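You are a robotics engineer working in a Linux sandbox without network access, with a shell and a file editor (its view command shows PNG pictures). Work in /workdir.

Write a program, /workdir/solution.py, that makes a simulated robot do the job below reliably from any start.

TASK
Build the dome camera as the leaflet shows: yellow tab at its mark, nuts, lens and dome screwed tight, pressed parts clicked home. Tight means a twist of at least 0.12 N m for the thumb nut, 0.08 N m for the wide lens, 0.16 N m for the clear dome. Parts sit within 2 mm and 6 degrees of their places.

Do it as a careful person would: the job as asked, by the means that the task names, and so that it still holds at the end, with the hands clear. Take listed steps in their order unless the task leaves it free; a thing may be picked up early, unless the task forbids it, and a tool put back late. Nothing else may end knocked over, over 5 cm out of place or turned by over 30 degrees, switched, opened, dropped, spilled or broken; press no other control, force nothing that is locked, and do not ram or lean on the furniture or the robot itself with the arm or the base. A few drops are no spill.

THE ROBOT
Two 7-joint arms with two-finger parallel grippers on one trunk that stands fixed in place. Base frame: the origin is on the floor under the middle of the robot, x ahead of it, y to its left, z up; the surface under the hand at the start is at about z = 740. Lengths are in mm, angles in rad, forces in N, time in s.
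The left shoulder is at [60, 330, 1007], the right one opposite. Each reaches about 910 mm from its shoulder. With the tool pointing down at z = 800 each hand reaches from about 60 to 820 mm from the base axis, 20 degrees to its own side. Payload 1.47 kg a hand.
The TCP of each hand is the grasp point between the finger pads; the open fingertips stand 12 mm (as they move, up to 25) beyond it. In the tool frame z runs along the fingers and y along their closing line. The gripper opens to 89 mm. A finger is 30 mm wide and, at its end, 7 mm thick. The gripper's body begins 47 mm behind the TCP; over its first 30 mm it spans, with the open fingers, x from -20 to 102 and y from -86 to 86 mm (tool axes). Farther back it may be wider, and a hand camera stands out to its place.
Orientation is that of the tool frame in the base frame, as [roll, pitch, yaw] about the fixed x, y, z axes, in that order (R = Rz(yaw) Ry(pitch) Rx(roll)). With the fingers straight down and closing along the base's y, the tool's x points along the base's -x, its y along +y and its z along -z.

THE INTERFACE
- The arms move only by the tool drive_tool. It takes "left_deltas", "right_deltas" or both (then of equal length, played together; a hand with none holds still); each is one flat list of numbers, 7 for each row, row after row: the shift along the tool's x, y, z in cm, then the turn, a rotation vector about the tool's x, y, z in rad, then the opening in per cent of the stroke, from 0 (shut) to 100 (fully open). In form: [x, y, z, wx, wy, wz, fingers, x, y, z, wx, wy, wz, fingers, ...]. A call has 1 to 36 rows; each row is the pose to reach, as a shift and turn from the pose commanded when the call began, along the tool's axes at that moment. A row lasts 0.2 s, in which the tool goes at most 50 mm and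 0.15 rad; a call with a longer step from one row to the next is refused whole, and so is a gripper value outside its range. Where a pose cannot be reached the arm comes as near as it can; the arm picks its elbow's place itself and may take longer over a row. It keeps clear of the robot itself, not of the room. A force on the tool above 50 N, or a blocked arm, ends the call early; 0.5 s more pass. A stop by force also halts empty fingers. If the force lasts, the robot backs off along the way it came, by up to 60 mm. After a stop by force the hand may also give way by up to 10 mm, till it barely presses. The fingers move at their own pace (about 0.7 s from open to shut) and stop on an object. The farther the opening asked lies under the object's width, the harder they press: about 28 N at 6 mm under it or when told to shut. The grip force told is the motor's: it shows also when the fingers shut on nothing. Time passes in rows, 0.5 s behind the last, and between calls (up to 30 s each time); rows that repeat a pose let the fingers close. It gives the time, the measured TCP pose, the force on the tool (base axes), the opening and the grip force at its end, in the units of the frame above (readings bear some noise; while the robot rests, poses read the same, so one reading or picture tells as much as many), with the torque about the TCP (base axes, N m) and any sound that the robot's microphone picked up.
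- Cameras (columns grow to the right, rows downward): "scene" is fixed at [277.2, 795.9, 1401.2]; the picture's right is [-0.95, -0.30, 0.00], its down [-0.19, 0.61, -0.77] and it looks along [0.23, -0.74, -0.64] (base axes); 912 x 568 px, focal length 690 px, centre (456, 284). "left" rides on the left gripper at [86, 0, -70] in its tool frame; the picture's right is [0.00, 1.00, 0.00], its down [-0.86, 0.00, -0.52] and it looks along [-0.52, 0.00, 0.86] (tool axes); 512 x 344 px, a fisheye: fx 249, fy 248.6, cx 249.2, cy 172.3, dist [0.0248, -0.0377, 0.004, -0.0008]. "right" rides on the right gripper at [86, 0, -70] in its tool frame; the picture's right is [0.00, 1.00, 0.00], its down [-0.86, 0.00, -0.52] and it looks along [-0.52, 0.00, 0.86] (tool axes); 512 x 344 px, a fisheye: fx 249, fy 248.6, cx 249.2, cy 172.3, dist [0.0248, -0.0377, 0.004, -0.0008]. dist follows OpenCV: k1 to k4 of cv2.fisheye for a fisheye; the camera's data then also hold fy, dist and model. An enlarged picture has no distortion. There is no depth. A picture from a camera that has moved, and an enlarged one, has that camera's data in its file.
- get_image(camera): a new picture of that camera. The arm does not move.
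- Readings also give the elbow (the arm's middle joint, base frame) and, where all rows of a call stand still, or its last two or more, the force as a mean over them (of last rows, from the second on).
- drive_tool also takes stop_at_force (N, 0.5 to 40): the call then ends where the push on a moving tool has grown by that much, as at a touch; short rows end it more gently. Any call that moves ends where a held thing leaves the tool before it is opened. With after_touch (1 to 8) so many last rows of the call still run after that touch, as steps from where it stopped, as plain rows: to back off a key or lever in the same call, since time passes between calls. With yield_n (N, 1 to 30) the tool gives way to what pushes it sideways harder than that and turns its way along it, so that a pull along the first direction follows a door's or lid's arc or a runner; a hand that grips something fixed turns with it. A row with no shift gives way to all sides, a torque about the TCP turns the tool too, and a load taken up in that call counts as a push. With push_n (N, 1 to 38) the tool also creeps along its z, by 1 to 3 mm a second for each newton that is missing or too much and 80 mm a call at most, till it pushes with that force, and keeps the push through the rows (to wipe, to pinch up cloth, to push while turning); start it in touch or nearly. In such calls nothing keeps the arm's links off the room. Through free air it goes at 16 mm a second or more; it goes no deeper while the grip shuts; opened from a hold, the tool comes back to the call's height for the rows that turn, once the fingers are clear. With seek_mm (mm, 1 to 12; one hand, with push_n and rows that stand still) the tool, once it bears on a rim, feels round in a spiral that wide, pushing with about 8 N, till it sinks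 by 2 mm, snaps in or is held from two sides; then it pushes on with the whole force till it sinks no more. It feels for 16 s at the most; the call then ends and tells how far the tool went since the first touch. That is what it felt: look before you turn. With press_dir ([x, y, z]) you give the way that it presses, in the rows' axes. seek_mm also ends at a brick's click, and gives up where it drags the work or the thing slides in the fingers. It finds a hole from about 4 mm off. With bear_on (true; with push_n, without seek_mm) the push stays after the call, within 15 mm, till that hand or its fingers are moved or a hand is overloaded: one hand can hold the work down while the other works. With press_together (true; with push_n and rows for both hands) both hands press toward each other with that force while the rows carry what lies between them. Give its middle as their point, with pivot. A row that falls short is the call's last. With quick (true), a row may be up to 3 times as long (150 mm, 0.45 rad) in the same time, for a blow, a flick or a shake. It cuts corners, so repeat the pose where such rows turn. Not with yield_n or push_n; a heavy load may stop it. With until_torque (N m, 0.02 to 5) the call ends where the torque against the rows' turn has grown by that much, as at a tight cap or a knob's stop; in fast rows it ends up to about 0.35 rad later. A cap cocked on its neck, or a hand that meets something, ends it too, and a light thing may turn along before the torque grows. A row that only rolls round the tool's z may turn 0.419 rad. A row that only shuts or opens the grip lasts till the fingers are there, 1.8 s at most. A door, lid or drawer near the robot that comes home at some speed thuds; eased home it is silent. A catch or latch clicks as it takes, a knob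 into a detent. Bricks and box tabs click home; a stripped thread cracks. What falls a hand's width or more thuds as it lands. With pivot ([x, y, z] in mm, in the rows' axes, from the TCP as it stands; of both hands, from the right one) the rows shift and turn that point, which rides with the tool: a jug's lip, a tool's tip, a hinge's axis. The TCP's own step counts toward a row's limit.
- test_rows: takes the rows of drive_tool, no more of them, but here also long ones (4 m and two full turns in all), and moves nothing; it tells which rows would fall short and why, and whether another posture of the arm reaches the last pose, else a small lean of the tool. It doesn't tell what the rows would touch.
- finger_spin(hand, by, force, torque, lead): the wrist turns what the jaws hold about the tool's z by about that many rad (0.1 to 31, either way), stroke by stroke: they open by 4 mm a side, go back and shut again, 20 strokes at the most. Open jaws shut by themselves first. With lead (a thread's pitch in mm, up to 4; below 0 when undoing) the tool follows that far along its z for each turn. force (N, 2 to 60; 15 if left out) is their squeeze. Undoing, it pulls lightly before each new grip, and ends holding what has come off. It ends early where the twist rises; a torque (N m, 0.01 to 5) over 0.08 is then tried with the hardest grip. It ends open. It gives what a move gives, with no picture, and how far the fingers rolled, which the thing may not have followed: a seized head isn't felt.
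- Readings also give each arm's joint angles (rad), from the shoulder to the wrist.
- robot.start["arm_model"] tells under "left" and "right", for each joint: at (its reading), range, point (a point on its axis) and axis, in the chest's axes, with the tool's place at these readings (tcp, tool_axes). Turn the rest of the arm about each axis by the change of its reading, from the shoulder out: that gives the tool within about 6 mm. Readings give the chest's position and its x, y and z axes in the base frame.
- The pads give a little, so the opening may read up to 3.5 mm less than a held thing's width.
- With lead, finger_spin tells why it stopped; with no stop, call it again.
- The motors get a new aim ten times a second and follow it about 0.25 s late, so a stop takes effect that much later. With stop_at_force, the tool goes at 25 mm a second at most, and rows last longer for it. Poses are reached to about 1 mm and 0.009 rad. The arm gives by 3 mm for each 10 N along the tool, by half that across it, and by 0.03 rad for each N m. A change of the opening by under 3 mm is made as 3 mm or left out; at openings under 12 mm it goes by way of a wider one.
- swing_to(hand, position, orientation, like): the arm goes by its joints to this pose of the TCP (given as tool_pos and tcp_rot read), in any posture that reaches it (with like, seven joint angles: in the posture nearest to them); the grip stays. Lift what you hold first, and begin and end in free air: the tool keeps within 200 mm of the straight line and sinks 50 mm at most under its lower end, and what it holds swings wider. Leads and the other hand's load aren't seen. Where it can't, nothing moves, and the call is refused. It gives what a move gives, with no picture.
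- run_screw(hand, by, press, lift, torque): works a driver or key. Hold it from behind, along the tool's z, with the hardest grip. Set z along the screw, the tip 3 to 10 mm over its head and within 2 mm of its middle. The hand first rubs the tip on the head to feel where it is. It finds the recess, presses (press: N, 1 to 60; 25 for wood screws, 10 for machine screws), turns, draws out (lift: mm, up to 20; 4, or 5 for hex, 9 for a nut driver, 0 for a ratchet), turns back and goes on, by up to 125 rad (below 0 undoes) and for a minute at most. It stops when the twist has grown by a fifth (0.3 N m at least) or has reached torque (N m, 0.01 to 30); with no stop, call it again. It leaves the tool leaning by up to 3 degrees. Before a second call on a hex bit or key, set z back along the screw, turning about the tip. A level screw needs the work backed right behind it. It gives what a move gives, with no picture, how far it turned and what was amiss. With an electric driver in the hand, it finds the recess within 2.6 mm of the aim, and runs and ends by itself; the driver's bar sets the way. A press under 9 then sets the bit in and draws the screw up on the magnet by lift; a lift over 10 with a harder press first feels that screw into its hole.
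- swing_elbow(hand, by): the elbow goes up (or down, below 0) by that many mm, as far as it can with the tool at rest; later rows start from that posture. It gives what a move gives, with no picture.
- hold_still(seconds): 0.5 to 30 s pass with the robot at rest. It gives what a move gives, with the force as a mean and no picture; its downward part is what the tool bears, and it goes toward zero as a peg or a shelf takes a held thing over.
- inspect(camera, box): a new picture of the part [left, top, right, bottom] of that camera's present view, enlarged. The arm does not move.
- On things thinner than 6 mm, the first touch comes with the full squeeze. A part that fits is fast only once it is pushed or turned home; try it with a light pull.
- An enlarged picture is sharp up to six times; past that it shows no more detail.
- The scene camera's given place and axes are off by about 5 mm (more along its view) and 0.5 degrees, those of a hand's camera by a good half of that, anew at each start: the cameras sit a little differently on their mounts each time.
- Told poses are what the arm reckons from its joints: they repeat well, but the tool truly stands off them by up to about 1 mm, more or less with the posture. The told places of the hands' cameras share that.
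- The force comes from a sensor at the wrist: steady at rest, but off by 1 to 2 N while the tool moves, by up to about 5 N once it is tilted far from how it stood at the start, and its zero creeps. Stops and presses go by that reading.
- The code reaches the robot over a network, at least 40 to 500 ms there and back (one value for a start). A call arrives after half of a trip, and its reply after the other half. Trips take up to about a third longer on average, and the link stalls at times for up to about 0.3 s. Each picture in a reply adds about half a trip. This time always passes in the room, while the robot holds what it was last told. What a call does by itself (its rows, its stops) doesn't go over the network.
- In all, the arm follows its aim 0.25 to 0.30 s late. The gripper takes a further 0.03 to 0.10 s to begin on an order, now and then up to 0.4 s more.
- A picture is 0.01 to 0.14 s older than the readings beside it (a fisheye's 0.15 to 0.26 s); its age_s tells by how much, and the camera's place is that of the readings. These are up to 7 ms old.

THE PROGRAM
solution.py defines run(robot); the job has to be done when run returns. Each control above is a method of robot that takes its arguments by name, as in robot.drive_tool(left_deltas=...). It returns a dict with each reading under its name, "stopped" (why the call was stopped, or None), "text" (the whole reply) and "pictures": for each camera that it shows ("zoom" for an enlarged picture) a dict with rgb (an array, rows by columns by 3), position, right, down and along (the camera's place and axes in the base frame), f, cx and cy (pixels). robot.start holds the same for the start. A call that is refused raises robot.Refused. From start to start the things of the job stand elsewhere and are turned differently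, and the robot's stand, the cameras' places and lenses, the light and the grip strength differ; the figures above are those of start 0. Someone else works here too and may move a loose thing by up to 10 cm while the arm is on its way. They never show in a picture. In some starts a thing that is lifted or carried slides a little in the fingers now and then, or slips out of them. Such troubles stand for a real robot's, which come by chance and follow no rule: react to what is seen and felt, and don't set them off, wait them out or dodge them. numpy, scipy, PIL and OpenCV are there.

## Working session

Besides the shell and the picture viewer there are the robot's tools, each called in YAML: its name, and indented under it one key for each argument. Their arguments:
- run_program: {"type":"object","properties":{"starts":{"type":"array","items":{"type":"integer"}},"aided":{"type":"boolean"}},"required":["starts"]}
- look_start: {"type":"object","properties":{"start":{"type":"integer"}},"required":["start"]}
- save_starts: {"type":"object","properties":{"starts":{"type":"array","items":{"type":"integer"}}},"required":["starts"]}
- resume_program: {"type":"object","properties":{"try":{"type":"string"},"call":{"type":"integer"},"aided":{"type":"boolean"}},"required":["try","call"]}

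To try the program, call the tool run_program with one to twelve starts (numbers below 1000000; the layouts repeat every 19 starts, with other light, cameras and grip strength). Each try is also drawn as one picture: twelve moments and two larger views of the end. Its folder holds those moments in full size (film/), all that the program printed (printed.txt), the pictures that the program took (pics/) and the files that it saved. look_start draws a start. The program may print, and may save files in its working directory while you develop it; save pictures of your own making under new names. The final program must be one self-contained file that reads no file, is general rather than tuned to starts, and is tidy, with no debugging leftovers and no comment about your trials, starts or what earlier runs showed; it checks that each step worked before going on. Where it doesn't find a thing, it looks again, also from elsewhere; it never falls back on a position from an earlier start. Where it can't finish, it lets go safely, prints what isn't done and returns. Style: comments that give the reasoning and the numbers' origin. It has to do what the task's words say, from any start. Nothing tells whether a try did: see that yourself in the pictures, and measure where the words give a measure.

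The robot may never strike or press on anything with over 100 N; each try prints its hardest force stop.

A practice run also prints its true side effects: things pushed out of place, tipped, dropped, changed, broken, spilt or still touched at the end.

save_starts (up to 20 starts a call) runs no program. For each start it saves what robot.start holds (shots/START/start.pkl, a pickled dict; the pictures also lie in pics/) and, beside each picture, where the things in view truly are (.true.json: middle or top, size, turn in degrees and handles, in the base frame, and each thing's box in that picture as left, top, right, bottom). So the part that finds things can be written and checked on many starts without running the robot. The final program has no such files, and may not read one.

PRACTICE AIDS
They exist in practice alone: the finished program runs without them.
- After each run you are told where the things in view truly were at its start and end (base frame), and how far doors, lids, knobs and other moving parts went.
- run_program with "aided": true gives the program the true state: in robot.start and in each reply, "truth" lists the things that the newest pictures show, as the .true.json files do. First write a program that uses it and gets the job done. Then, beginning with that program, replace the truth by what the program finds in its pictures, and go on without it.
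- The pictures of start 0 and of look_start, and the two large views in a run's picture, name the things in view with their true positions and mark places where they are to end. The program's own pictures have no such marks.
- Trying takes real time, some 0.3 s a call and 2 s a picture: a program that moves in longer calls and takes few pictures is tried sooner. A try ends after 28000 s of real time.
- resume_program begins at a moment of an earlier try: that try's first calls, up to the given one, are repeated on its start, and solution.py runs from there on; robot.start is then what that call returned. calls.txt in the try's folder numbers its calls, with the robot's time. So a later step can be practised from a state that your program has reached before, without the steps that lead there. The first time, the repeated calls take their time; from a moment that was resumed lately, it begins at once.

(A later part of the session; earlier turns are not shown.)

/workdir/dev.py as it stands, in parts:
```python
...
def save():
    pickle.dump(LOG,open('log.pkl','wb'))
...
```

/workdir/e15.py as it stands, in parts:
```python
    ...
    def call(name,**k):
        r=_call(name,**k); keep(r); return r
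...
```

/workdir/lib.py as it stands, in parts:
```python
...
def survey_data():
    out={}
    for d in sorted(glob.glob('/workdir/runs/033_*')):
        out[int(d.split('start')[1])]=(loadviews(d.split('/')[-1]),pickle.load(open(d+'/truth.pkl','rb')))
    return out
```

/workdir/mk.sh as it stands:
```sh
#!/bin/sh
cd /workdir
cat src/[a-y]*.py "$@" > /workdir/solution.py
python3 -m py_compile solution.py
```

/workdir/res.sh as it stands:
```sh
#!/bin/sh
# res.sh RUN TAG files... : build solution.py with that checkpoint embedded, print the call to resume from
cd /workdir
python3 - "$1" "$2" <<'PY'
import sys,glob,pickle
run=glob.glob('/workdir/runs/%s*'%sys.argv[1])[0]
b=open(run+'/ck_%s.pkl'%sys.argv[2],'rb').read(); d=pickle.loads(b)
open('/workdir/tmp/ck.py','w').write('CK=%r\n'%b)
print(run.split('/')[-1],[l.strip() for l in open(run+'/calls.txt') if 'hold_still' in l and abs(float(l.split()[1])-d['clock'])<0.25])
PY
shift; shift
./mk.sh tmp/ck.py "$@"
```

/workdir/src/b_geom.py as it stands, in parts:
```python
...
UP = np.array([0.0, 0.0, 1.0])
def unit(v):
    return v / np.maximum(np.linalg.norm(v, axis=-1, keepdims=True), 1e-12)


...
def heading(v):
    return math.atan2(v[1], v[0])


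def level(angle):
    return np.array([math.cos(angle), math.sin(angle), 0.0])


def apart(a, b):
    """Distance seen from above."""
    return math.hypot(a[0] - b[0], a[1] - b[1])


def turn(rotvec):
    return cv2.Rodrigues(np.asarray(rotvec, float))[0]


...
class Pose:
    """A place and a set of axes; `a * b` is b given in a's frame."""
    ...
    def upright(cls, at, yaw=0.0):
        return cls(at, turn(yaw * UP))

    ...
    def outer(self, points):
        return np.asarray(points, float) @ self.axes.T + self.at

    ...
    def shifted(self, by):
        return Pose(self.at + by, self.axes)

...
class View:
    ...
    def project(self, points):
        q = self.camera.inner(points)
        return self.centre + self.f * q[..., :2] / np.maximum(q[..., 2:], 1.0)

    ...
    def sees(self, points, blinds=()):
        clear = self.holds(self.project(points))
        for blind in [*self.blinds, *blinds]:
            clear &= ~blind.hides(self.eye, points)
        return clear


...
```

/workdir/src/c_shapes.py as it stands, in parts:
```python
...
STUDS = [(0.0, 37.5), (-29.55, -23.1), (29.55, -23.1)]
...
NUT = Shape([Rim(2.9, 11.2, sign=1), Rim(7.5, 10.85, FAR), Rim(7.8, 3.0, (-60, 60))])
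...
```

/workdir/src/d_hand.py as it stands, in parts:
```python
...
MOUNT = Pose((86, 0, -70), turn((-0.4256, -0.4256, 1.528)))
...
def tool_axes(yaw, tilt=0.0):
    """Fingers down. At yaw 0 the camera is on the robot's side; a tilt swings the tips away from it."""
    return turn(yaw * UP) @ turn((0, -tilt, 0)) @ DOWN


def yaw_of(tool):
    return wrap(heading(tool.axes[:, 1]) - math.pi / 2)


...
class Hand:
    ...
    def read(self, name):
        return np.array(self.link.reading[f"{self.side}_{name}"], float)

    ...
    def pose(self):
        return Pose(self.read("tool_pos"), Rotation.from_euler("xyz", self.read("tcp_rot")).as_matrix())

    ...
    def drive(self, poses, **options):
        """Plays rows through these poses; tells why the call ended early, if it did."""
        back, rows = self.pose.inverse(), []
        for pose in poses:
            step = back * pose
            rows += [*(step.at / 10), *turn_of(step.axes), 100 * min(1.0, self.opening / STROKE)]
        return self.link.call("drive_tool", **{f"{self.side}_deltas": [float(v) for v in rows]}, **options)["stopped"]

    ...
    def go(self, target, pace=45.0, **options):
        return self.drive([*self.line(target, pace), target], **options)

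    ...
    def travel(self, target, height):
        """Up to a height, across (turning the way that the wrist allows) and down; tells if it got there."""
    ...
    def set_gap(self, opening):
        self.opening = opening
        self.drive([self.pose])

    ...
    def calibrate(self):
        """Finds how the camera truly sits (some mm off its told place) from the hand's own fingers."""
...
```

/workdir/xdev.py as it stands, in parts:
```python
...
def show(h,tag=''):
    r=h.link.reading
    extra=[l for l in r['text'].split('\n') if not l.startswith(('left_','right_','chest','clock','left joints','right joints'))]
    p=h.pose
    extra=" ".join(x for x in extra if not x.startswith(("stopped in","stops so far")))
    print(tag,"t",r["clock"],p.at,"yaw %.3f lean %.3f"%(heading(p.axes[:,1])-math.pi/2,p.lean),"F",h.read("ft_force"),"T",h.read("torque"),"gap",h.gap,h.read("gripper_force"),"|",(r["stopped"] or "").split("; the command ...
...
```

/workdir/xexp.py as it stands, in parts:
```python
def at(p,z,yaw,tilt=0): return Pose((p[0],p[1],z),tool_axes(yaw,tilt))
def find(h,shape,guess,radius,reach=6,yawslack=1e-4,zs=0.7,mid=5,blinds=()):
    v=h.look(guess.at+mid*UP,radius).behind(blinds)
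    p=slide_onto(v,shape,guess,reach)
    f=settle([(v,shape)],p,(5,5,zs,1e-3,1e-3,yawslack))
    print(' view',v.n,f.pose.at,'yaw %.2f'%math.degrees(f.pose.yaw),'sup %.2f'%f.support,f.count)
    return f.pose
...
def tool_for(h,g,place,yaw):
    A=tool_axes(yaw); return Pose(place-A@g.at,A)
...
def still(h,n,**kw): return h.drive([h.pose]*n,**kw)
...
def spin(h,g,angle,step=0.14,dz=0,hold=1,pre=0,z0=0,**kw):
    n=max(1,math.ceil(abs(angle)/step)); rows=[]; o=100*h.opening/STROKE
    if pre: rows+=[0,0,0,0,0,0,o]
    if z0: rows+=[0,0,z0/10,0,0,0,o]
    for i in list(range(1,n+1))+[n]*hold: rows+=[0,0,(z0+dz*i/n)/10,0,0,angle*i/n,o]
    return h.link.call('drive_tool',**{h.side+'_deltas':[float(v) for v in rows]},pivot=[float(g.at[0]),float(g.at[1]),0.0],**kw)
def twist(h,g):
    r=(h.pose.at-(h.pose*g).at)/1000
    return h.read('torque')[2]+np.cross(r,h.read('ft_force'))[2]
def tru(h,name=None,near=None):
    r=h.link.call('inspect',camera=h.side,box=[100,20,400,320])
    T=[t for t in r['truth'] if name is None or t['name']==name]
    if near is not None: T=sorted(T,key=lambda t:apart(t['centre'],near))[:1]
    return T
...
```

```bash
cd /workdir; cat e8.py e9.py; echo ------; cat e13.py; echo -----; cat e14.py; echo ----; cat e15.py; echo ---; cat t13.py; echo ---; cat lib.py
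```

```text
def main(robot,s):
    L,R=s.L,s.R
    s.bd=Pose.upright((*s.bd.at[:2],755.0),s.bd.yaw)
    for name,shape,w,hh,sock in (('drying capsule',CAPSULE,14,13,CAPSULE_SOCKET),('microphone',MICROPHONE,11.8,13.5,MIC_SOCKET)):
        g=pick(L,shape,s.T[name][0],0.8,w,hh,7,off=0)
        a=heading(s.bd.outer((*sock,0))-s.bd.at); yaw=bestyaw(L,s.bd.at,[a,a+math.pi])
        over(s,L,g,(*sock,9),yaw)
        L.look(s.bd.outer((*sock,7)),25)
        lower(L,8,force=3,pace=1); brief(L,name,g,s.bd)
        for F in (6,12): still(L,4,push_n=F); brief(L,' push %d'%F,g,s.bd)
        L.drive([L.pose.shifted((0,0,4))]*2)
        L.set_gap(w+6); L.go(L.pose.shifted((0,0,20)),pace=10)
        find(L,shape,s.bd*Pose((*sock,2)),20,reach=2,zs=2)
        thumb(L,s.bd.outer((*sock,1.6+hh+4)),yaw,(10,20,30,38),ref=s.bd)
        find(L,shape,s.bd*Pose((*sock,2)),20,reach=2,zs=2)
    checkpoint(s,'mic')
    # card: flat to a clear spot, then stand it up
    c=s.T['radio card'][0]
    yaw=bestyaw(L,c.at,[c.yaw+math.pi/2,c.yaw-math.pi/2])
    g=pick(L,CARD,c,yaw,21.7,6.6,1.5,yawslack=0.05)
    spot=np.array([600,290,748.0]); az=L.azimuth(spot)
    want=Pose.upright(spot+1*UP,az-math.pi/2); t=want*g.inverse()
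    L.travel(t.shifted((0,0,10)),830); lower(L,14,force=3); brief(L,'card down',g,want)
    L.set_gap(32); L.go(L.pose.shifted((0,0,25)),pace=10)
    s.card=find(L,CARD,want.shifted((0,0,-1)),25,yawslack=0.05,zs=0.3)
    checkpoint(s,'card_flat')
def main(robot,s):
    L,R=s.L,s.R
    print([k for k in s.link.reading])
    s.bd=Pose.upright((524,43,755),math.radians(131))
    c=s.card; a=math.radians(55); rot=math.radians(78)
    yaw=c.yaw-math.pi/2     # camera on the side of the card's lower edge (+y)
    def corner(at_,axes,gap): return Pose(at_-axes@np.array([-15.5,0,tip_depth(gap)+0.5]),axes)
    A=tool_axes(yaw,-a)
    print('tool z',A[:,2],'x',A[:,0],'card y',c.axes[:,1])
    t=corner(c.outer((0,6.95-9.5,1.0)),A,22)
    L.opening=34
    ok=L.travel(at(t.at,830,yaw),830); print(ok)
    L.go(t.shifted((0,0,25))); show(L,'tilted'); c2=find(L,CARD,c,25,yawslack=0.05,zs=0.3)
    t=corner(c2.outer((0,6.95-9.5,1.0)),A,22)
    L.go(t.shifted((0,0,8))); L.drive(L.line(t,2)+[t],stop_at_force=5); show(L,'down'); print(t.at)
    L.set_gap(14); show(L,'grip'); g=L.pose.inverse()*c2
    L.go(L.pose.shifted((0,0,20)),pace=10); L.look((L.pose*g).at,25)
    edge=Pose((0,6.95,0))
    want=c2*edge*Pose((0,0,0),turn((-rot,0,0)))*edge.inverse()
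    t=want*g.inverse()
    L.go(t.shifted((0,0,15))); L.look((L.pose*g).at,25); show(L,'turned'); print(t.at)
    lower(L,18,force=3,pace=1); brief(L,'stand',g,want)
    L.set_gap(32); L.go(L.pose.shifted((0,0,30)),pace=10)
    up=c2*edge*Pose((0,0,0),turn((-math.pi/2,0,0)))*edge.inverse()
    mid=up.outer((0,0,3.3))
    L.go(at(mid,748+14+15+25,yaw)); L.look(mid,25)
    print(tru(L,'radio card'))
    L.go(at(mid,748+7.5+25.3,yaw),pace=5); L.set_gap(14); show(L,'grip')
    g=L.pose.inverse()*Pose.upright((*mid[:2],748),c2.yaw+math.pi)   # slot frame: label faces -y
    L.go(L.pose.shifted((0,0,25)),pace=10); L.look((L.pose*g).at+7*UP,25)
    yaw=s.bd.yaw+wrap(yaw-c2.yaw-math.pi)
    over(s,L,g,(*SLOT,9),yaw); L.look(s.bd.outer((*SLOT,7)),30)
    lower(L,8,force=3,pace=1); brief(L,'card',g,s.bd)
    for F in (6,12): still(L,4,push_n=F); brief(L,' push %d'%F,g,s.bd)
    L.drive([L.pose.shifted((0,0,4))]*2)
    L.set_gap(27); L.go(L.pose.shifted((0,0,20)),pace=10); L.look(s.bd.outer((*SLOT,7)),30)
    checkpoint(s,'card')
    m=s.T['night module'][0]
    yaw=bestyaw(L,m.at,[m.yaw+math.pi/2,m.yaw-math.pi/2]); print('module yaw',yaw)
    g=pick(L,MODULE,m,yaw,14,20,11,yawslack=0.1,radius=25)
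    yaw=s.bd.yaw+wrap(yaw_of(L.pose)-(L.pose*g).yaw)
    over(s,L,g,(0,0,32),yaw,clear=45); L.look(s.bd.outer((0,0,30)),30)
    lower(L,9,force=3,pace=1); brief(L,'module',g,s.bd)
    for F in (6,12): still(L,4,push_n=F); brief(L,' push %d'%F,g,s.bd)
    L.drive([L.pose.shifted((0,0,4))]*2)
    L.set_gap(24); L.go(L.pose.shifted((0,0,20)),pace=10); L.look(s.bd.outer((0,0,30)),30)
    thumb(L,s.bd.outer((0,0,48)),yaw,(10,20,30,38),ref=s.bd)
    L.look(s.bd.outer((0,0,30)),60)
    L.travel(at((450,330),930,yaw),930)
    checkpoint(s,'module')
------
FOOT=Shape([Rim(55.46,3.3,NEAR,-1),Rim(47.37,16.7)],[(0,0,22,10,65)])
SHELL=Shape([Rim(55.54,4,(-35,35)),Rim(55.52,29.48,(-120,120)),Rim(25.13,43.97,(-60,60),1)],[(0,0,20,30,68)])
def centre(s,h,g,z,yaw,shape,clear):
    h.travel(at(s.c.at+35*level(yaw),740+clear+g.at[2],yaw),740+clear+g.at[2])
    s.c=find(h,shape,s.c,70,reach=5,zs=0.3)
    place=s.c.at+z*UP; t=tool_for(h,g,place,yaw); h.go(Pose((*t.at[:2],h.pose.at[2]),t.axes)); h.go(t,pace=10); exact_foot(h,g,place)
def main(robot,s):
    L,R=s.L,s.R; g=s.g; h=R
    def yaws(names=('wide lens','camera base','infrared ring')): return [(t['name'][:9],t['yaw'],t['foot_top_z'][0]) for t in tru(h) if t['name'] in names]
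    s.c=Pose((530,45,740)); yaw=math.pi/2
    R.travel(at(s.c.at+35*level(yaw),850,yaw),850); s.c=find(h,FOOT,s.c,70,reach=5,zs=0.3)
    bd=s.c.shifted(15*UP); c=bd.at
    g=Pose((-8,0,25.3+5.5))
    def grip(y):
        h.set_gap(38); t=tool_for(h,g,c+38.5*UP,y); h.go(Pose((*t.at[:2],h.pose.at[2]),t.axes)); h.go(t,pace=8)
        h.opening=0; spin(h,g,0,pre=1); return twist(h,g)
    t0=grip(yaw); print(yaws())
    A=turn((-math.radians(45),0,0))@tool_axes(0); tip=c+(0,23.5,30.3)
    t=Pose(tip-A[:,2]*25.7,A); L.opening=0
    print(L.travel(at(tip+(0,110,0),880,0),900))
    L.go(t.shifted(-A[:,2]*60))
    L.go(t.shifted(-A[:,2]*8),pace=10)
    L.drive(L.line(t.shifted(A[:,2]*3),1),stop_at_force=3); show(L,'touch'); print((L.pose.outer((0,0,25.7))-c))
    still(L,6,push_n=18,bear_on=True,press_dir=[float(v) for v in unit(A.T@np.array([0,-0.3,-1.0]))]); show(L,'bear'); print((L.pose.outer((0,0,25.7))-c)); show(R,'R'); print(twist(h,g)-t0,yaws())
    for sgn,n in ((-1,6),(1,9),(-1,3),(1,5)):
        for i in range(n):
            spin(h,g,sgn*0.07,step=0.035); tw=twist(h,g)-t0; print(' turn %d %.3f'%(sgn,tw),L.read('ft_force'),yaws())
            if tw>0.135: break
    L.go(t.shifted(-A[:,2]*60),pace=10); h.set_gap(40); h.go(h.pose.shifted((0,0,30)),pace=10); print(yaws())
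    L.go(at((450,330),930,0))
    yaw=3.0
    R.opening=47; R.travel(at((414,-163),800,yaw),870); p=find(R,SEAL,Pose((414,-163,748)),30)
    t=at(p.at,748+2.5+24.8,yaw); R.go(Pose((*t.at[:2],R.pose.at[2]),t.axes)); R.go(t,pace=5)
    for w in (34,31,28):
        R.opening=w; still(R,5); show(R,'seal %d'%w); R.look(p.at+5*UP,30)
        if R.read('gripper_force')>4: break
    g=R.pose.inverse()*p
    R.go(R.pose.shifted((0,0,25)),pace=10); show(R,'lifted'); R.look((R.pose*g).at+5*UP,30); print(tru(R,'light seal'))
    centre(s,R,g,70,yaw,FOOT,80); R.look(s.c.at+65*UP,35)
    lower(R,18,force=3,pace=1); brief(R,'seal',g,s.c); R.look(s.c.at+60*UP,35); print(tru(R,'light seal'))
    press(R,(6,12,20),g,s.c); print(tru(R,'light seal'))
    R.set_gap(48); R.go(R.pose.shifted((0,0,20)),pace=10); R.look(s.c.at+60*UP,35); print(tru(R,'light seal'))
    checkpoint(s,'seal')
    yaw=1.5
    g=pick(R,HOUSING,Pose((587,-309,748)),yaw,54,41,34.5,radius=70,squeeze=20,safe=870); s.g=g
    centre(s,R,g,72,yaw,FOOT,80)
    R.go(R.pose.shifted((0,0,-55)),pace=8)
    lower(R,20,force=3,pace=1); brief(R,'housing',g,s.c)
    press(R,(10,20,30,40),g,s.c)
    R.set_gap(68); R.go(R.pose.shifted((0,0,30)),pace=10); print(tru(R,'camera shell'))
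    g=pick(R,LINER,Pose((622,-170,748)),yaw,52,23,5,radius=40,squeeze=6,safe=870); s.g=g; show(R,'liner')
    centre(s,R,g,72,yaw,SHELL,80); R.look(s.c.at+65*UP,45)
    lower(R,32,force=3,pace=1); brief(R,'liner',g,s.c); R.look(s.c.at+55*UP,45); print(tru(R,'dome liner'))
    press(R,(6,12,20,30),g,s.c)
    R.set_gap(66); R.go(R.pose.shifted((0,0,30)),pace=10); R.look(s.c.at+55*UP,45); print(tru(R,'dome liner'))
    checkpoint(s,'liner')
    g=pick(R,DOME,Pose((652,-29,740)),yaw,59,45,2,radius=45,squeeze=6,safe=880); s.g=g; show(R,'dome')
    centre(s,R,g,75,yaw,SHELL,85); R.look(s.c.at+65*UP,45)
    lower(R,40,force=3,pace=1); brief(R,'dome',g,s.c); R.look(s.c.at+55*UP,45); print(tru(R,'clear dome'))
    press(R,(6,),g,s.c)
    checkpoint(s,'dome_on')
    names=('camera shell','camera base','clear dome','dome liner')
    def regrip(q):
        h.set_gap(68); p=h.pose*g
        y=wristyaw(h,p.at,q); t=tool_for(h,g,np.r_[s.c.at[:2],p.at[2]],y); h.travel(t,t.at[2]); h.go(t)
        h.opening=0; spin(h,g,0,pre=1); brief(h,'grip %.2f'%h.wrist,g,s.c); return twist(h,g)
    for k in range(6):
        t0=regrip(-2.5); spin(h,g,0,z0=3,hold=1); tws=[]
        for i in range(10):
            spin(h,g,0.5,dz=0.15); tws.append(twist(h,g)-t0)
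            if tws[-1]>0.045: break
        brief(h,str(np.round(tws,2)),g,s.c); print(yaws(names))
        h.drive([h.pose.shifted((0,0,max(0,h.read('ft_force')[2]*0.45)))]*2)
        if tws[-1]>0.045: break
    for F in (12,24):
        t0=regrip(0); spin(h,g,0,z0=F*0.6,hold=1)
        for i in range(6):
            spin(h,g,0.14,step=0.07); brief(h,' turn %.3f'%(twist(h,g)-t0),g,s.c); print('     ',yaws(names))
            if twist(h,g)-t0>0.24: break
        h.drive([h.pose.shifted((0,0,h.read('ft_force')[2]*0.5))]*2)
        if i<5: break
    h.set_gap(70); h.go(h.pose.shifted((0,0,50)),pace=10); R.look(s.c.at+55*UP,65)
    checkpoint(s,'dome')
-----
def main(robot,s):
    L,R=s.L,s.R; h=R
    print(R.calibrate())
    a=math.radians(45); yaw=math.pi+0.3
    def corner(at_,axes,gap): return Pose(at_-axes@np.array([-15.5,0,tip_depth(gap)+0.5]),axes)
    p=Pose((414,-163,748)); lens=Pose((408,-251,748))
    for dip in (5.0,):
        A=tool_axes(yaw,-a); side=A[:,1]*np.sign(A[:,1][1])
        R.opening=13
        t=corner(p.at+17*side+(10-dip)*UP,A,3)
        print(R.travel(at(t.at,840,yaw),840))
        R.go(t.shifted((0,0,25))); show(R,'tilted'); p=find(R,SEAL,p,30,zs=0.2)
        t=corner(p.at+17*side+(10-dip)*UP,A,3)
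        R.go(t.shifted((0,0,10))); R.drive(R.line(t,2)+[t],stop_at_force=5); show(R,'down'); print(t.at); R.look(p.at+5*UP,30)
        R.set_gap(0); show(R,'grip'); g=R.pose.inverse()*p
        R.look(p.at+5*UP,30)
        R.go(R.pose.shifted((0,0,25)),pace=10); show(R,'up'); print(tru(R,'light seal'))
        v=R.look((R.pose*g).at+5*UP,30)
        q=slide_onto(v,SEAL,v.tool*g,2); f=settle([(v,SEAL)],q,(1,1,0.5,0.05,0.05,1e-4),prior=v.tool*g); g2=v.tool.inverse()*f.pose
        print('in hand',g.at,g2.at,turn_of(g.axes.T@g2.axes),f.support); g=g2
        for k in range(2):
            R.go(R.pose.shifted((100,0,50))); R.go(R.pose.shifted((-100,0,-50)))
        v=R.look((R.pose*g).at+5*UP,30); show(R,'carried')
        q=slide_onto(v,SEAL,v.tool*g,2); f=settle([(v,SEAL)],q,(1,1,0.5,0.05,0.05,1e-4),prior=v.tool*g); g2=v.tool.inverse()*f.pose
        print('in hand',g.at,g2.at,turn_of(g.axes.T@g2.axes),f.support); g=g2
        want=Pose(lens.at+(20)*UP,p.axes); t=want*g.inverse()
        R.go(t.shifted(40*level(yaw)+(0,0,5))); lens=find(R,LENS,lens,30,zs=0.2)
        want=Pose(lens.at+(16)*UP,p.axes); t=want*g.inverse(); R.go(t.shifted((0,0,5))); R.go(t,pace=5); exact_foot(R,g,want.at); R.look(want.at,30)
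        lower(R,10,force=2,pace=1); brief(R,'seal',g,lens); R.look(want.at,30); print(tru(R,'light seal'),tru(R,'wide lens'))
        R.set_gap(10); R.look(want.at,30); R.go(R.pose.shifted((0,0,25)),pace=10); R.look(want.at,30); print(tru(R,'light seal'),tru(R,'wide lens'))
    R.opening=32; R.go(at(lens.at,830,yaw)); R.look(lens.at+5*UP,30)
    R.travel(at((500,-250),900,wristyaw(R,np.array([500,-250,900]),-2.6)),900); show(R,'w %.2f'%R.wrist)
    rows=[0,0,0,0,0,0,0]
    for i in range(1,14): rows+=[0,0,0.02*i,0,0,0.4*i,0]
    rows+=[0,0,0.26,0,0,5.2,0]+[0,0,0.26,0,0,5.2,40]
    try:
        r=s.link.call('drive_tool',right_deltas=rows); show(R,'w %.2f'%R.wrist)
    except robot.Refused as e: print('refused',e)
    for opt in ({},dict(until_torque=0.1),dict(quick=True)):
        R.travel(at((500,-250),900,wristyaw(R,np.array([500,-250,900]),-2.6)),900); show(R,'w %.2f'%R.wrist)
        rows=[0,0,0,0,0,0,0]
        for i in range(1,14): rows+=[0,0,0.02*i if 'quick' in opt else 0,0,0,0.4*i,0]
        try:
            r=s.link.call('drive_tool',right_deltas=rows,**opt); show(R,'%s w %.2f'%(opt,R.wrist))
        except robot.Refused as e: print('refused',e)
    R.travel(at((500,-250),900,0.5),900); show(R,'w %.2f'%R.wrist)
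    r=s.link.call('finger_spin',hand='right',by=12,force=20,lead=0.5); show(R,'spin w %.2f'%R.wrist)
----
def main(robot,s):
    L,R=s.L,s.R
    T={}
    def keep(r):
        for t in r.get('truth',[]): T[(t['name'],tuple(t.get('centre',t.get('top',()))))]=t
    keep(robot.start)
    _call=s.link.call
    def call(name,**k):
        r=_call(name,**k); keep(r); return r
    s.link.call=call
    for h in (L,R): h.travel(at((400,330*h.outward),1000,0),1000)
    for h,ys in ((L,(130,420)),(R,(-100,-380))):
        h.travel(at((336,ys[0]),960,0),960)
        print(h.calibrate()); h.opening=STROKE
        for x,y in [(336,ys[0]),(486,ys[0]),(636,ys[0]),(636,ys[1]),(486,ys[1]),(336,ys[1])]:
            h.travel(at((x,y),960,0),960); h.view([121,0,377,220])
    pickle.dump(list(T.values()),open('truth.pkl','wb'))
---
from lib import *
D=survey_data()
def feat(c):
    l=np.log(np.asarray(c,np.float32)+12); return np.stack([l[...,0]-l[...,1],l[...,2]-l[...,1],l.mean(-1)],-1)
R=[];B=[];RB=[]
for s,(V,T) in D.items():
    for v in V:
        f=feat(v.rgb[::4,::4]).reshape(-1,3)
        red=f[(f[:,0]>0.35)&(abs(f[:,1])<0.25)]; blue=f[(f[:,0]<-0.12)&(f[:,1]>0.08)]
        if len(red)>800: R.append(np.median(red,0))
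        if len(blue)>800: B.append(np.median(blue,0))
        if len(red)>800 and len(blue)>800: RB.append(R[-1]-B[-1])
for n,a in(('red',R),('blue',B),('diff',RB)):
    a=np.array(a); print(n,len(a),a.mean(0),a.std(0),a.min(0),a.max(0))
RED=np.mean(R,0); BLUE=RED-np.mean(RB,0); print(RED,BLUE)
def albedo(v):
    f=feat(cv2.GaussianBlur(v.rgb,(0,0),0.7)); s=f[::4,::4]
    red=(s[...,0]>0.35)&(abs(s[...,1])<0.25); blue=(s[...,0]<-0.12)&(s[...,1]>0.08)
    off=(s-np.where(red[...,None],RED,BLUE)).astype(np.float32); w=(red|blue).astype(np.float32)
    l=cv2.GaussianBlur(off*w[...,None],(0,0),12)/(cv2.GaussianBlur(w,(0,0),12)[...,None]+1e-3)
    return f-cv2.resize(l,f.shape[1::-1])
Z={'spacer sleeve':[(0,2,9),(3.7,5.6,10.4)],'thumb nut':[(0,2,10),(3.8,6.5,11.5)],'drying capsule':[(0,6,12.6)],'microphone':[(0,3.6,13.4),(4.7,5.3,13.4)],
'night module':[(0,10,9)],'infrared ring':[(0,8,8),(12,16,9),(18,21.8,1.5)],'wide lens':[(0,13.5,12)],'light seal':[(0,11,5),(16,17.8,9.4),(21,24,5)],'dome liner':[(0,14,15),(21,25,16)],'camera base':[(0,45,3.5),(58,62,2)],'round board':[(0,10,26),(22,45,1.7)],'radio card':[(0,0,0),(1,1,1)]}
A={}
for s,(V,T) in D.items():
    for v in V:
        a=albedo(v)
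        for t in T:
            for k,(r0,r1,z) in enumerate(Z[t['name']]):
                c=np.r_[t['centre'][:2],t['foot_top_z'][0]]
                an=np.linspace(0,6.28*7,100); rr=np.linspace(r0,r1,100)
                P=c+np.stack([rr*np.cos(an),rr*np.sin(an),0*an+z],1)
                if t['name']=='radio card':
                    xs,ys=np.meshgrid(np.linspace(-6,6,20),np.linspace(-3.5,-0.5,5) if k==0 else np.linspace(2.5,5.5,5))
                    P=Pose.upright(c,math.radians(t['yaw'])).outer(np.stack([xs.ravel(),ys.ravel(),0*xs.ravel()+6.5],1))
                if v.sees(P).all() and apart(v.eye,c)<190:
                    A.setdefault((t['name'],k),[]).append(np.median(cv2.remap(a,v.project(P)[None].astype(np.float32),None,1)[0],0))
for k,a in sorted(A.items()):
    a=np.array(a); print(k,len(a),np.median(a,0),a.std(0),a.min(0),a.max(0))
---
import glob, pickle, json
for _f in sorted(glob.glob('/workdir/src/[a-y]*.py')): exec(compile(open(_f).read(),_f,'exec'))
import tools as T
from tools import show, grid
from PIL import Image
def asview(p): return View(p,Pose(p['position'],T.axes(p)))
def draw(view,items,s=1.0,gamma=0.65):
    im=cv2.resize((255*(view.rgb/255.)**gamma).astype(np.uint8),None,fx=s,fy=s,interpolation=cv2.INTER_CUBIC)
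    cols=[(255,255,0),(0,255,255),(255,0,255),(0,255,0),(255,128,0),(255,255,255)]
    for it in items:
        m=outline(view,*it)
        for u,g in zip((m.pixels+0.5)*s-0.5,m.groups):
            cv2.circle(im,(int(u[0]*16),int(u[1]*16)),12,cols[g%6],-1,cv2.LINE_AA,4)
    return im
def resid(view,shape,pose,w=0.8):
    m=outline(view,shape,pose); sc=view.px_per_mm(pose.at)
    o,s=trace(view,m,w*sc)
    return ' '.join('%5.2f/%.2f'%(np.median(o[k])/sc,1.48*np.median(abs(o[k]-np.median(o[k])))/sc) if (k:=(m.groups==g)&(s>1.5)).sum()>3 else '     -    ' for g in range(len(shape.edges)))
def loadviews(run):
    out=[]
    for d in pickle.load(open(glob.glob('/workdir/runs/%s*/views.pkl'%run)[0],'rb')):
        tool=Pose(*d['tool'])
        v=View(dict(rgb=d['rgb'],f=d['f'],cx=d['c'][0],cy=d['c'][1]),Pose(*d['cam']),finger_boxes(tool,d['gap'],1.0)); v.tool=tool; v.gap=d['gap']; v.clock=d['clock']; v.tag=d.get('tag'); v.side=d['side']; out.append(v)
    return out
def aspic(v):
    A=v.camera.axes; return dict(rgb=v.rgb,f=v.f,cx=v.centre[0],cy=v.centre[1],position=v.camera.at,right=A[:,0],down=A[:,1],along=A[:,2])
np.set_printoptions(precision=2, suppress=True, linewidth=170)
def survey_data():
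    out={}
    for d in sorted(glob.glob('/workdir/runs/033_*')):
        out[int(d.split('start')[1])]=(loadviews(d.split('/')[-1]),pickle.load(open(d+'/truth.pkl','rb')))
    return out
```

```bash
cd /workdir; cat > e16.py <<'EOF'
def main(robot,s):
    L,R=s.L,s.R
    st=s.bd.outer((*STUDS[0],0))
    def rel():
        T=tru(R); n=min([t for t in T if t['name']=='thumb nut'],key=lambda t:apart(t['centre'],st)); b=[t for t in T if t['name']=='camera base'][0]
        return 'base %s rel %.0f'%(b['yaw'],n['yaw']-b['yaw'])
    def line(tag,t0=0):
        tw=twist(R,g)-t0
        print(tag,'z %.1f yaw %.1f'%(R.pose.at[2],math.degrees(yaw_of(R.pose))),R.read('ft_force'),'gap',R.gap,R.read('gripper_force'),'twist %.3f'%tw,rel(),(R.link.reading['stopped'] or '')[:80])
    L.set_gap(22); L.go(L.pose.shifted((0,0,40)),pace=10); L.travel(at((480,230),900,math.pi),900)
    if R.mount is MOUNT or np.allclose(R.mount.at,MOUNT.at): print(R.calibrate())
    yaw=heading(s.bd.at-st); R.opening=22
    R.travel(at(st,830,yaw),880)
    g=Pose((0,0,25.4+6.7)); N=[Pose.upright((*st[:2],756.7))]
    def regrip(dy,opening,tips=6.7,off=0):
        R.set_gap(21); R.go(R.pose.shifted((0,0,max(0,790-R.pose.at[2]))),pace=5)
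        N[0]=find(R,NUT,N[0],20,reach=3,zs=0.3)
        g.at[:]=(-off,0,25.4+tips)
        t=tool_for(R,g,np.r_[N[0].at[:2],756.7],yaw+dy); R.go(Pose((*t.at[:2],R.pose.at[2]),t.axes)); R.go(t,pace=5)
        R.opening=opening; spin(R,g,0,pre=1,hold=2); line('grip'); return twist(R,g)
    N[0]=find(R,NUT,N[0],20,reach=4,zs=0.3)
    az=math.radians(65)
    A=turn((az-math.pi/2)*UP)@turn((-math.radians(45),0,0))@tool_axes(math.pi); tip=s.bd.at+12*level(az)+29.6*UP
    T=Pose(tip-A[:,2]*25.7,A); L.opening=0
    def hold():
        L.go(T.shifted(-A[:,2]*8),pace=20)
        L.drive(L.line(T.shifted(A[:,2]*6),1),stop_at_force=3); show(L,'touch'); print((L.pose.outer((0,0,25.7))-s.bd.at))
        still(L,6,push_n=18,bear_on=True,press_dir=[float(v) for v in unit(A.T@np.array([0,0,-1.0]))]); show(L,'bear')
    regrip(0.25,21)
    print(L.travel(at(tip+110*level(az),880,yaw_of(T)),900)); L.go(T.shifted(-A[:,2]*60)); show(L,'near')
    hold()
    print('== two hands, weak')
    for k in range(2):
        t0=regrip(0.25+0.1*k,13)
        for i in range(6): spin(R,g,0.08,step=0.04); line(' turn',t0)
    print('== two hands, full')
    for k in range(2):
        t0=regrip(0.25+0.1*k,0)
        for i in range(6): spin(R,g,0.08,step=0.04); line(' turn',t0)
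    print('== finger_spin')
    for k in range(2):
        t0=regrip(0.3,0)
        r=s.link.call('finger_spin',hand='right',by=0.6,force=60,torque=0.2,lead=0.8); show(R,'spun'); line(' after',t0)
    print('== undo')
    for k in range(2):
        t0=regrip(-0.25,0)
        for i in range(4): spin(R,g,-0.08,step=0.04); line(' turn',t0)
    R.set_gap(21)
    L.go(T.shifted(-A[:,2]*60),pace=10)
    print('== tips on board, weak')
    for k in range(3):
        t0=regrip(0.2+0.1*k,13,tips=1.0,off=9)
        spin(R,g,0,hold=5,push_n=20); line(' press',t0)
        for i in range(4): spin(R,g,0.1,step=0.05,push_n=20); line(' turn',t0)
        R.drive([R.pose.shifted((0,0,9))]*2)
    R.set_gap(21)
EOF
./res.sh 021 n3 xdev.py xexp.py e16.py
```

```text
021_start0 ['254 424.2 s hold_still']
```

resume_program:
  try: "021_start0"
  call: 254
  aided: true

```text
start 0: the program ran to its end; ended at 621 s after 199 calls; force stops 0; side effects: dome base is still touched; picture: runs/034_start0/film.png
truly, at the start (base frame, mm): camera base middle [524.0, 42.0, 752.0], turned 129.0 degrees; spacer sleeve middle [506.0, 176.0, 745.0], turned 43.0 degrees; spacer sleeve middle [659.0, 41.0, 745.0], turned -25.0 degrees; spacer sleeve middle [386.0, 10.0, 745.0], turned 13.0 degrees; round board middle [598.0, 287.0, 763.0], turned -118.0 degrees; drying capsule middle [526.0, 372.0, 755.0], turned -29.0 degrees; light seal middle [414.0, -163.0, 753.0], turned 93.0 degrees; dome liner middle [622.0, -170.0, 760.0], turned 62.0 degrees; thumb nut middle [561.0, 207.0, 754.0], turned -130.0 degrees; thumb nut middle [485.0, 292.0, 754.0], turned -104.0 degrees; thumb nut middle [512.0, 319.0, 754.0], turned 47.0 degrees; microphone middle [512.0, 436.0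, 755.0], turned 136.0 degrees; radio card middle [477.0, 399.0, 751.0], turned 153.0 degrees; night module middle [720.0, 67.0, 750.0], turned -51.0 degrees; infrared ring middle [511.0, -159.0, 755.0], turned 153.0 degrees; wide lens middle [408.0, -251.0, 754.0], turned -1.0 degrees
truly, at the end (base frame, mm): camera base middle [521.0, 42.0, 752.0], turned 120.0 degrees; spacer sleeve middle [489.0, 22.0, 749.0], turned 171.0 degrees; spacer sleeve middle [557.0, 28.0, 749.0], turned 133.0 degrees; spacer sleeve middle [386.0, 10.0, 745.0], turned 13.0 degrees; round board middle [599.0, 287.0, 763.0], turned -118.0 degrees; drying capsule middle [526.0, 372.0, 755.0], turned -29.0 degrees; light seal middle [414.0, -163.0, 753.0], turned 93.0 degrees; dome liner middle [622.0, -170.0, 760.0], turned 62.0 degrees; thumb nut middle [561.0, 207.0, 754.0], turned -130.0 degrees; thumb nut middle [512.0, 2.0, 751.0], turned 57.0 degrees; thumb nut middle [512.0, 319.0, 754.0], turned 47.0 degrees; microphone middle [512.0, 436.0, 755.0], turned 136.0 degrees; radio card middle [477.0, 399.0, 751.0], turned 153.0 degrees; night module middle [720.0, 67.0, 750.0], turned -51.0 degrees; infrared ring middle [511.0, -159.0, 755.0], turned 153.0 degrees; wide lens middle [408.0, -251.0, 754.0], turned -1.0 degrees
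0.0 21.7 twist 0.010 base 127.0 rel -80 
 turn z 788.0 yaw 13.7 [ 0.5  0.1 -0.6] gap 0.0 22.5 twist 0.010 base 127.0 rel -80 
 turn z 788.1 yaw 18.1 [ 0.3  0.2 -0.5] gap 0.0 22.3 twist 0.010 base 127.0 rel -80 
 turn z 787.7 yaw 22.9 [ 0.3  0.  -0.6] gap 0.0 22.2 twist -0.000 base 127.0 rel -80 
 view 9 [494.19  -3.15 756.68] yaw 0.00 sup 0.24 132
grip z 788.6 yaw 4.8 [ 0.4  0.1 -0.6] gap 0.0 22.7 twist -0.000 base 126.0 rel -79 
 turn z 788.8 yaw 9.4 [ 0.5  0.1 -0.4] gap 0.0 22.9 twist 0.000 base 126.0 rel -79 
 turn z 788.8 yaw 14.2 [ 0.2  0.  -0.4] gap 0.0 22.9 twist -0.000 base 126.0 rel -79 
 turn z 788.5 yaw 18.6 [ 0.5  0.2 -0.6] gap 0.0 22.2 twist 0.000 base 126.0 rel -79 
 turn z 788.8 yaw 23.5 [ 0.3 -0.1 -0.5] gap 0.0 22.1 twist 0.000 base 126.0 rel -79 
== tips on board, weak
 view 10 [496.22  -5.64 756.7 ] yaw 0.00 sup 0.41 135
grip z 783.0 yaw 30.6 [ 0.3  0.  -0.4] gap 12.7 0.1 twist 0.001 base 126.0 rel -80 
 press z 776.2 yaw 30.6 [-9.3 -6.5 21.4] gap 13.1 0.7 twist -0.013 base 126.0 rel -80 
 turn z 776.1 yaw 25.6 [-6.  -5.2 19.5] gap 12.7 0.0 twist 0.198 base 125.0 rel -79 
 turn z 775.8 yaw 19.8 [-5.9 -4.7 19.8] gap 12.7 0.0 twist 0.160 base 124.0 rel -80 
 turn z 775.7 yaw 13.6 [-3.5 -3.9 18.1] gap 13.7 0.3 twist 0.026 base 124.0 rel -80 
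 turn z 775.6 yaw 8.0 [-4.1 -3.5 19.4] gap 13.7 0.9 twist 0.036 base 124.0 rel -80 
 view 11 [496.4   -3.88 756.73] yaw 0.00 sup 0.42 135
grip z 783.9 yaw 36.3 [ 0.6 -0.1 -0.4] gap 12.7 0.0 twist 0.004 base 122.0 rel -80 
 press z 776.0 yaw 36.4 [-7.6 -5.8 20.4] gap 13.1 0.9 twist -0.012 base 122.0 rel -79 
 turn z 776.1 yaw 30.6 [-6.9 -5.2 19.6] gap 13.1 0.9 twist 0.005 base 122.0 rel -78 
 turn z 775.9 yaw 24.8 [-4.9 -3.5 19.8] gap 13.1 0.8 twist 0.007 base 121.0 rel -76 
 turn z 775.6 yaw 18.9 [-2.8 -2.8 18.9] gap 13.7 0.6 twist 0.013 base 121.0 rel -75 
 turn z 775.4 yaw 13.4 [-2.8 -3.3 20.1] gap 13.7 0.9 twist 0.040 base 121.0 rel -67 
 view 12 [497.61  -4.1  756.72] yaw 0.00 sup 0.40 135
grip z 783.4 yaw 42.2 [ 0.6  0.2 -0.5] gap 12.7 0.1 twist 0.002 base 120.0 rel -67 
 press z 776.2 yaw 42.2 [-8.3 -7.5 21.6] gap 13.1 1.0 twist -0.002 base 120.0 rel -67 
 turn z 776.0 yaw 36.4 [-6.5 -5.3 19.8] gap 13.1 0.5 twist 0.031 base 120.0 rel -67 
 turn z 775.9 yaw 30.9 [-4.5 -4.8 18.5] gap 13.1 0.3 twist 0.014 base 120.0 rel -67 
 turn z 775.6 yaw 25.2 [-4.2 -3.4 19.3] gap 13.7 0.5 twist 0.020 base 120.0 rel -67 
 turn z 775.5 yaw 19.4 [-2.6 -3.  18.3] gap 13.7 0.8 twist 0.036 base 120.0 rel -63 
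real 488
```

```bash
cd /workdir; head -20 runs/034_start0/printed.txt | cut -c1-220; sed -n 85,125p runs/034_start0/calls.txt | cut -c1-100
```

```text
resumed [11.7 -3.4  5.7  0.   0.   0. ]
 view 0 [496.24  12.83 756.7 ] yaw 0.00 sup 0.06 135
 view 1 [496.34  13.35 756.7 ] yaw 0.00 sup 0.07 135
grip z 789.0 yaw 33.5 [ 0.5  0.1 -0.5] gap 22.0 0.1 twist -0.010 base 126.0 rel -79 
True
near t 459.5 [562.5  94.8 845.2] yaw -3.581 lean 0.786 F [ 0.3  0.2 -0.1] T [-0.01  0.03 -0.02] gap 0.0 21.0 |  
touch t 464.3 [543.1  53.  797.8] yaw -3.574 lean 0.791 F [-0.1  0.7 -0.1] T [-0.06 -0.02  0.04] gap 0.0 21.1 |  
[ 3.54  7.53 24.9 ]
bear t 466.1 [543.8  52.1 774.2] yaw -3.592 lean 0.800 F [-6.   3.8 16.6] T [-0.31  0.04 -0.13] gap 0.0 21.0 |  
== two hands, weak
 view 2 [496.14  12.06 756.7 ] yaw 0.00 sup 0.07 135
grip z 790.4 yaw 33.0 [-0.1  1.3  1.9] gap 13.1 0.4 twist -0.020 base 127.0 rel -80 
 turn z 790.3 yaw 28.5 [0.1 0.3 1.9] gap 12.7 0.1 twist 0.010 base 127.0 rel -80 
 turn z 790.2 yaw 24.3 [-0.5 -1.   2.4] gap 12.7 0.1 twist 0.040 base 127.0 rel -80 
 turn z 789.4 yaw 19.4 [-0.2  1.  -0.1] gap 13.1 0.9 twist -0.000 base 127.0 rel -80 
 turn z 788.9 yaw 15.1 [0.9 0.7 0.3] gap 13.1 0.7 twist 0.000 base 127.0 rel -80 
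 turn z 788.7 yaw 10.2 [ 0.4  0.3 -0.5] gap 12.7 0.1 twist 0.010 base 127.0 rel -80 
 turn z 788.5 yaw 5.8 [ 0.4  0.2 -0.6] gap 12.7 0.2 twist 0.010 base 126.0 rel -79 
 view 3 [496.68  11.29 756.7 ] yaw 0.00 sup 0.10 135
grip z 789.0 yaw 39.0 [-1.3  1.6  0.2] gap 13.1 1.8 twist -0.010 base 127.0 rel -80 
85 128.6 s drive_tool
86 130.0 s drive_tool
87 150.0 s drive_tool
88 151.0 s drive_tool
89 152.0 s drive_tool
90 153.5 s drive_tool
91 171.3 s drive_tool
92 172.3 s drive_tool
93 173.4 s drive_tool
94 174.9 s drive_tool
95 192.2 s drive_tool
96 193.2 s drive_tool
97 194.2 s drive_tool
98 195.6 s drive_tool
99 213.1 s drive_tool
100 213.2 s inspect
101 214.7 s drive_tool
102 216.4 s drive_tool
103 216.5 s inspect
104 217.7 s hold_still
105 220.3 s drive_tool
106 222.9 s drive_tool
107 223.0 s inspect
108 224.4 s drive_tool
109 225.5 s drive_tool
110 226.7 s drive_tool
111 228.0 s drive_tool
112 229.6 s drive_tool
113 231.0 s drive_tool
114 231.1 s inspect
115 236.6 s drive_tool
116 238.9 s drive_tool
117 239.0 s inspect
118 240.1 s drive_tool
119 241.3 s drive_tool
120 242.6 s drive_tool
121 243.8 s drive_tool
122 246.3 s drive_tool
123 246.4 s inspect
124 247.5 s hold_still
125 248.5 s drive_tool
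```

View /workdir/runs/034_start0/film.png

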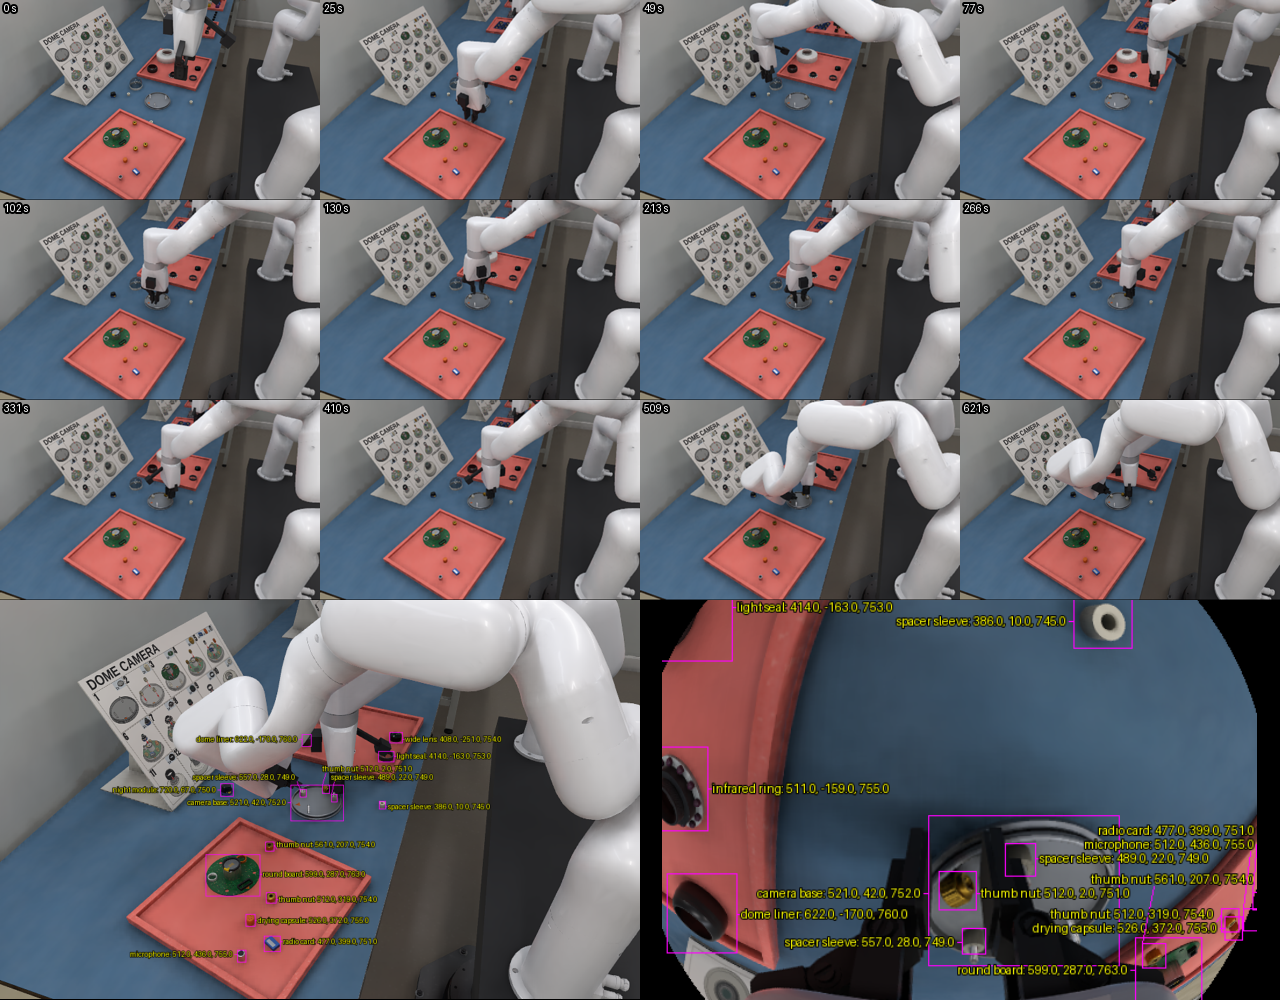

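```bash
cd /workdir; cat tools.py | sed -n '1,200p' | grep -n "^def " ; cat > t14.py <<'EOF'
from lib import *
D=survey_data()
def mosaic(V,z=748):
    xs=np.arange(860,180,-1.0); ys=np.arange(640,-620,-1.0)
    P=np.stack([*np.meshgrid(xs,ys,indexing='ij'),np.full((len(xs),len(ys)),z)],-1)
    out=np.zeros(P.shape,np.uint8); best=np.full(P.shape[:2],1e9)
    for v in V:
        d=np.linalg.norm(P-v.eye,axis=-1); ok=v.sees(P)&(d<best)
        c=cv2.remap(v.rgb,v.project(P).astype(np.float32),None,1); out[ok]=c[ok]; best[ok]=d[ok]
    return out
ims=[mosaic(D[s][0]) for s in (20,29)]
Image.fromarray(np.vstack(ims)).save('tmp/m.png')
EOF
python3 t14.py
```

```text
6:def loadpic(f):
10:def axes(p): return np.stack([p['right'],p['down'],p['along']],1)
11:def corr(p,c):
14:def proj(p,X):
17:def ray(p,uv):
20:def onplane(p,uv,z):
22:def ortho(p,c,z,half,res):
27:def circ(c,r,z,n=200,a=None):
30:def overlay(p,curves,s=2,gamma=0.7):
37:def grid(ims,cols):
44:def show(im,f='tmp/m.png'): Image.fromarray(im).save('/workdir/'+f)
46:def find_edges(p,X,X2,w,pol=0,chan=None,blur=1.0):
63:def circ_edges(p,c,r,z,a0,a1,wmm,pol,n=90,up=False):
71:def calpic(p,c):
74:def cal0(hand):
77:def P5(i): return calpic(loadpic('/workdir/runs/005_start0/pics/%03d_zoom'%i),cal0('left' if i>75 else 'right'))
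78:def ortho_grid(p,c,z,half,res,yaw=0,step=10):
88:def side_grid(p,c,z0,half,res,step=5,h=None):
```

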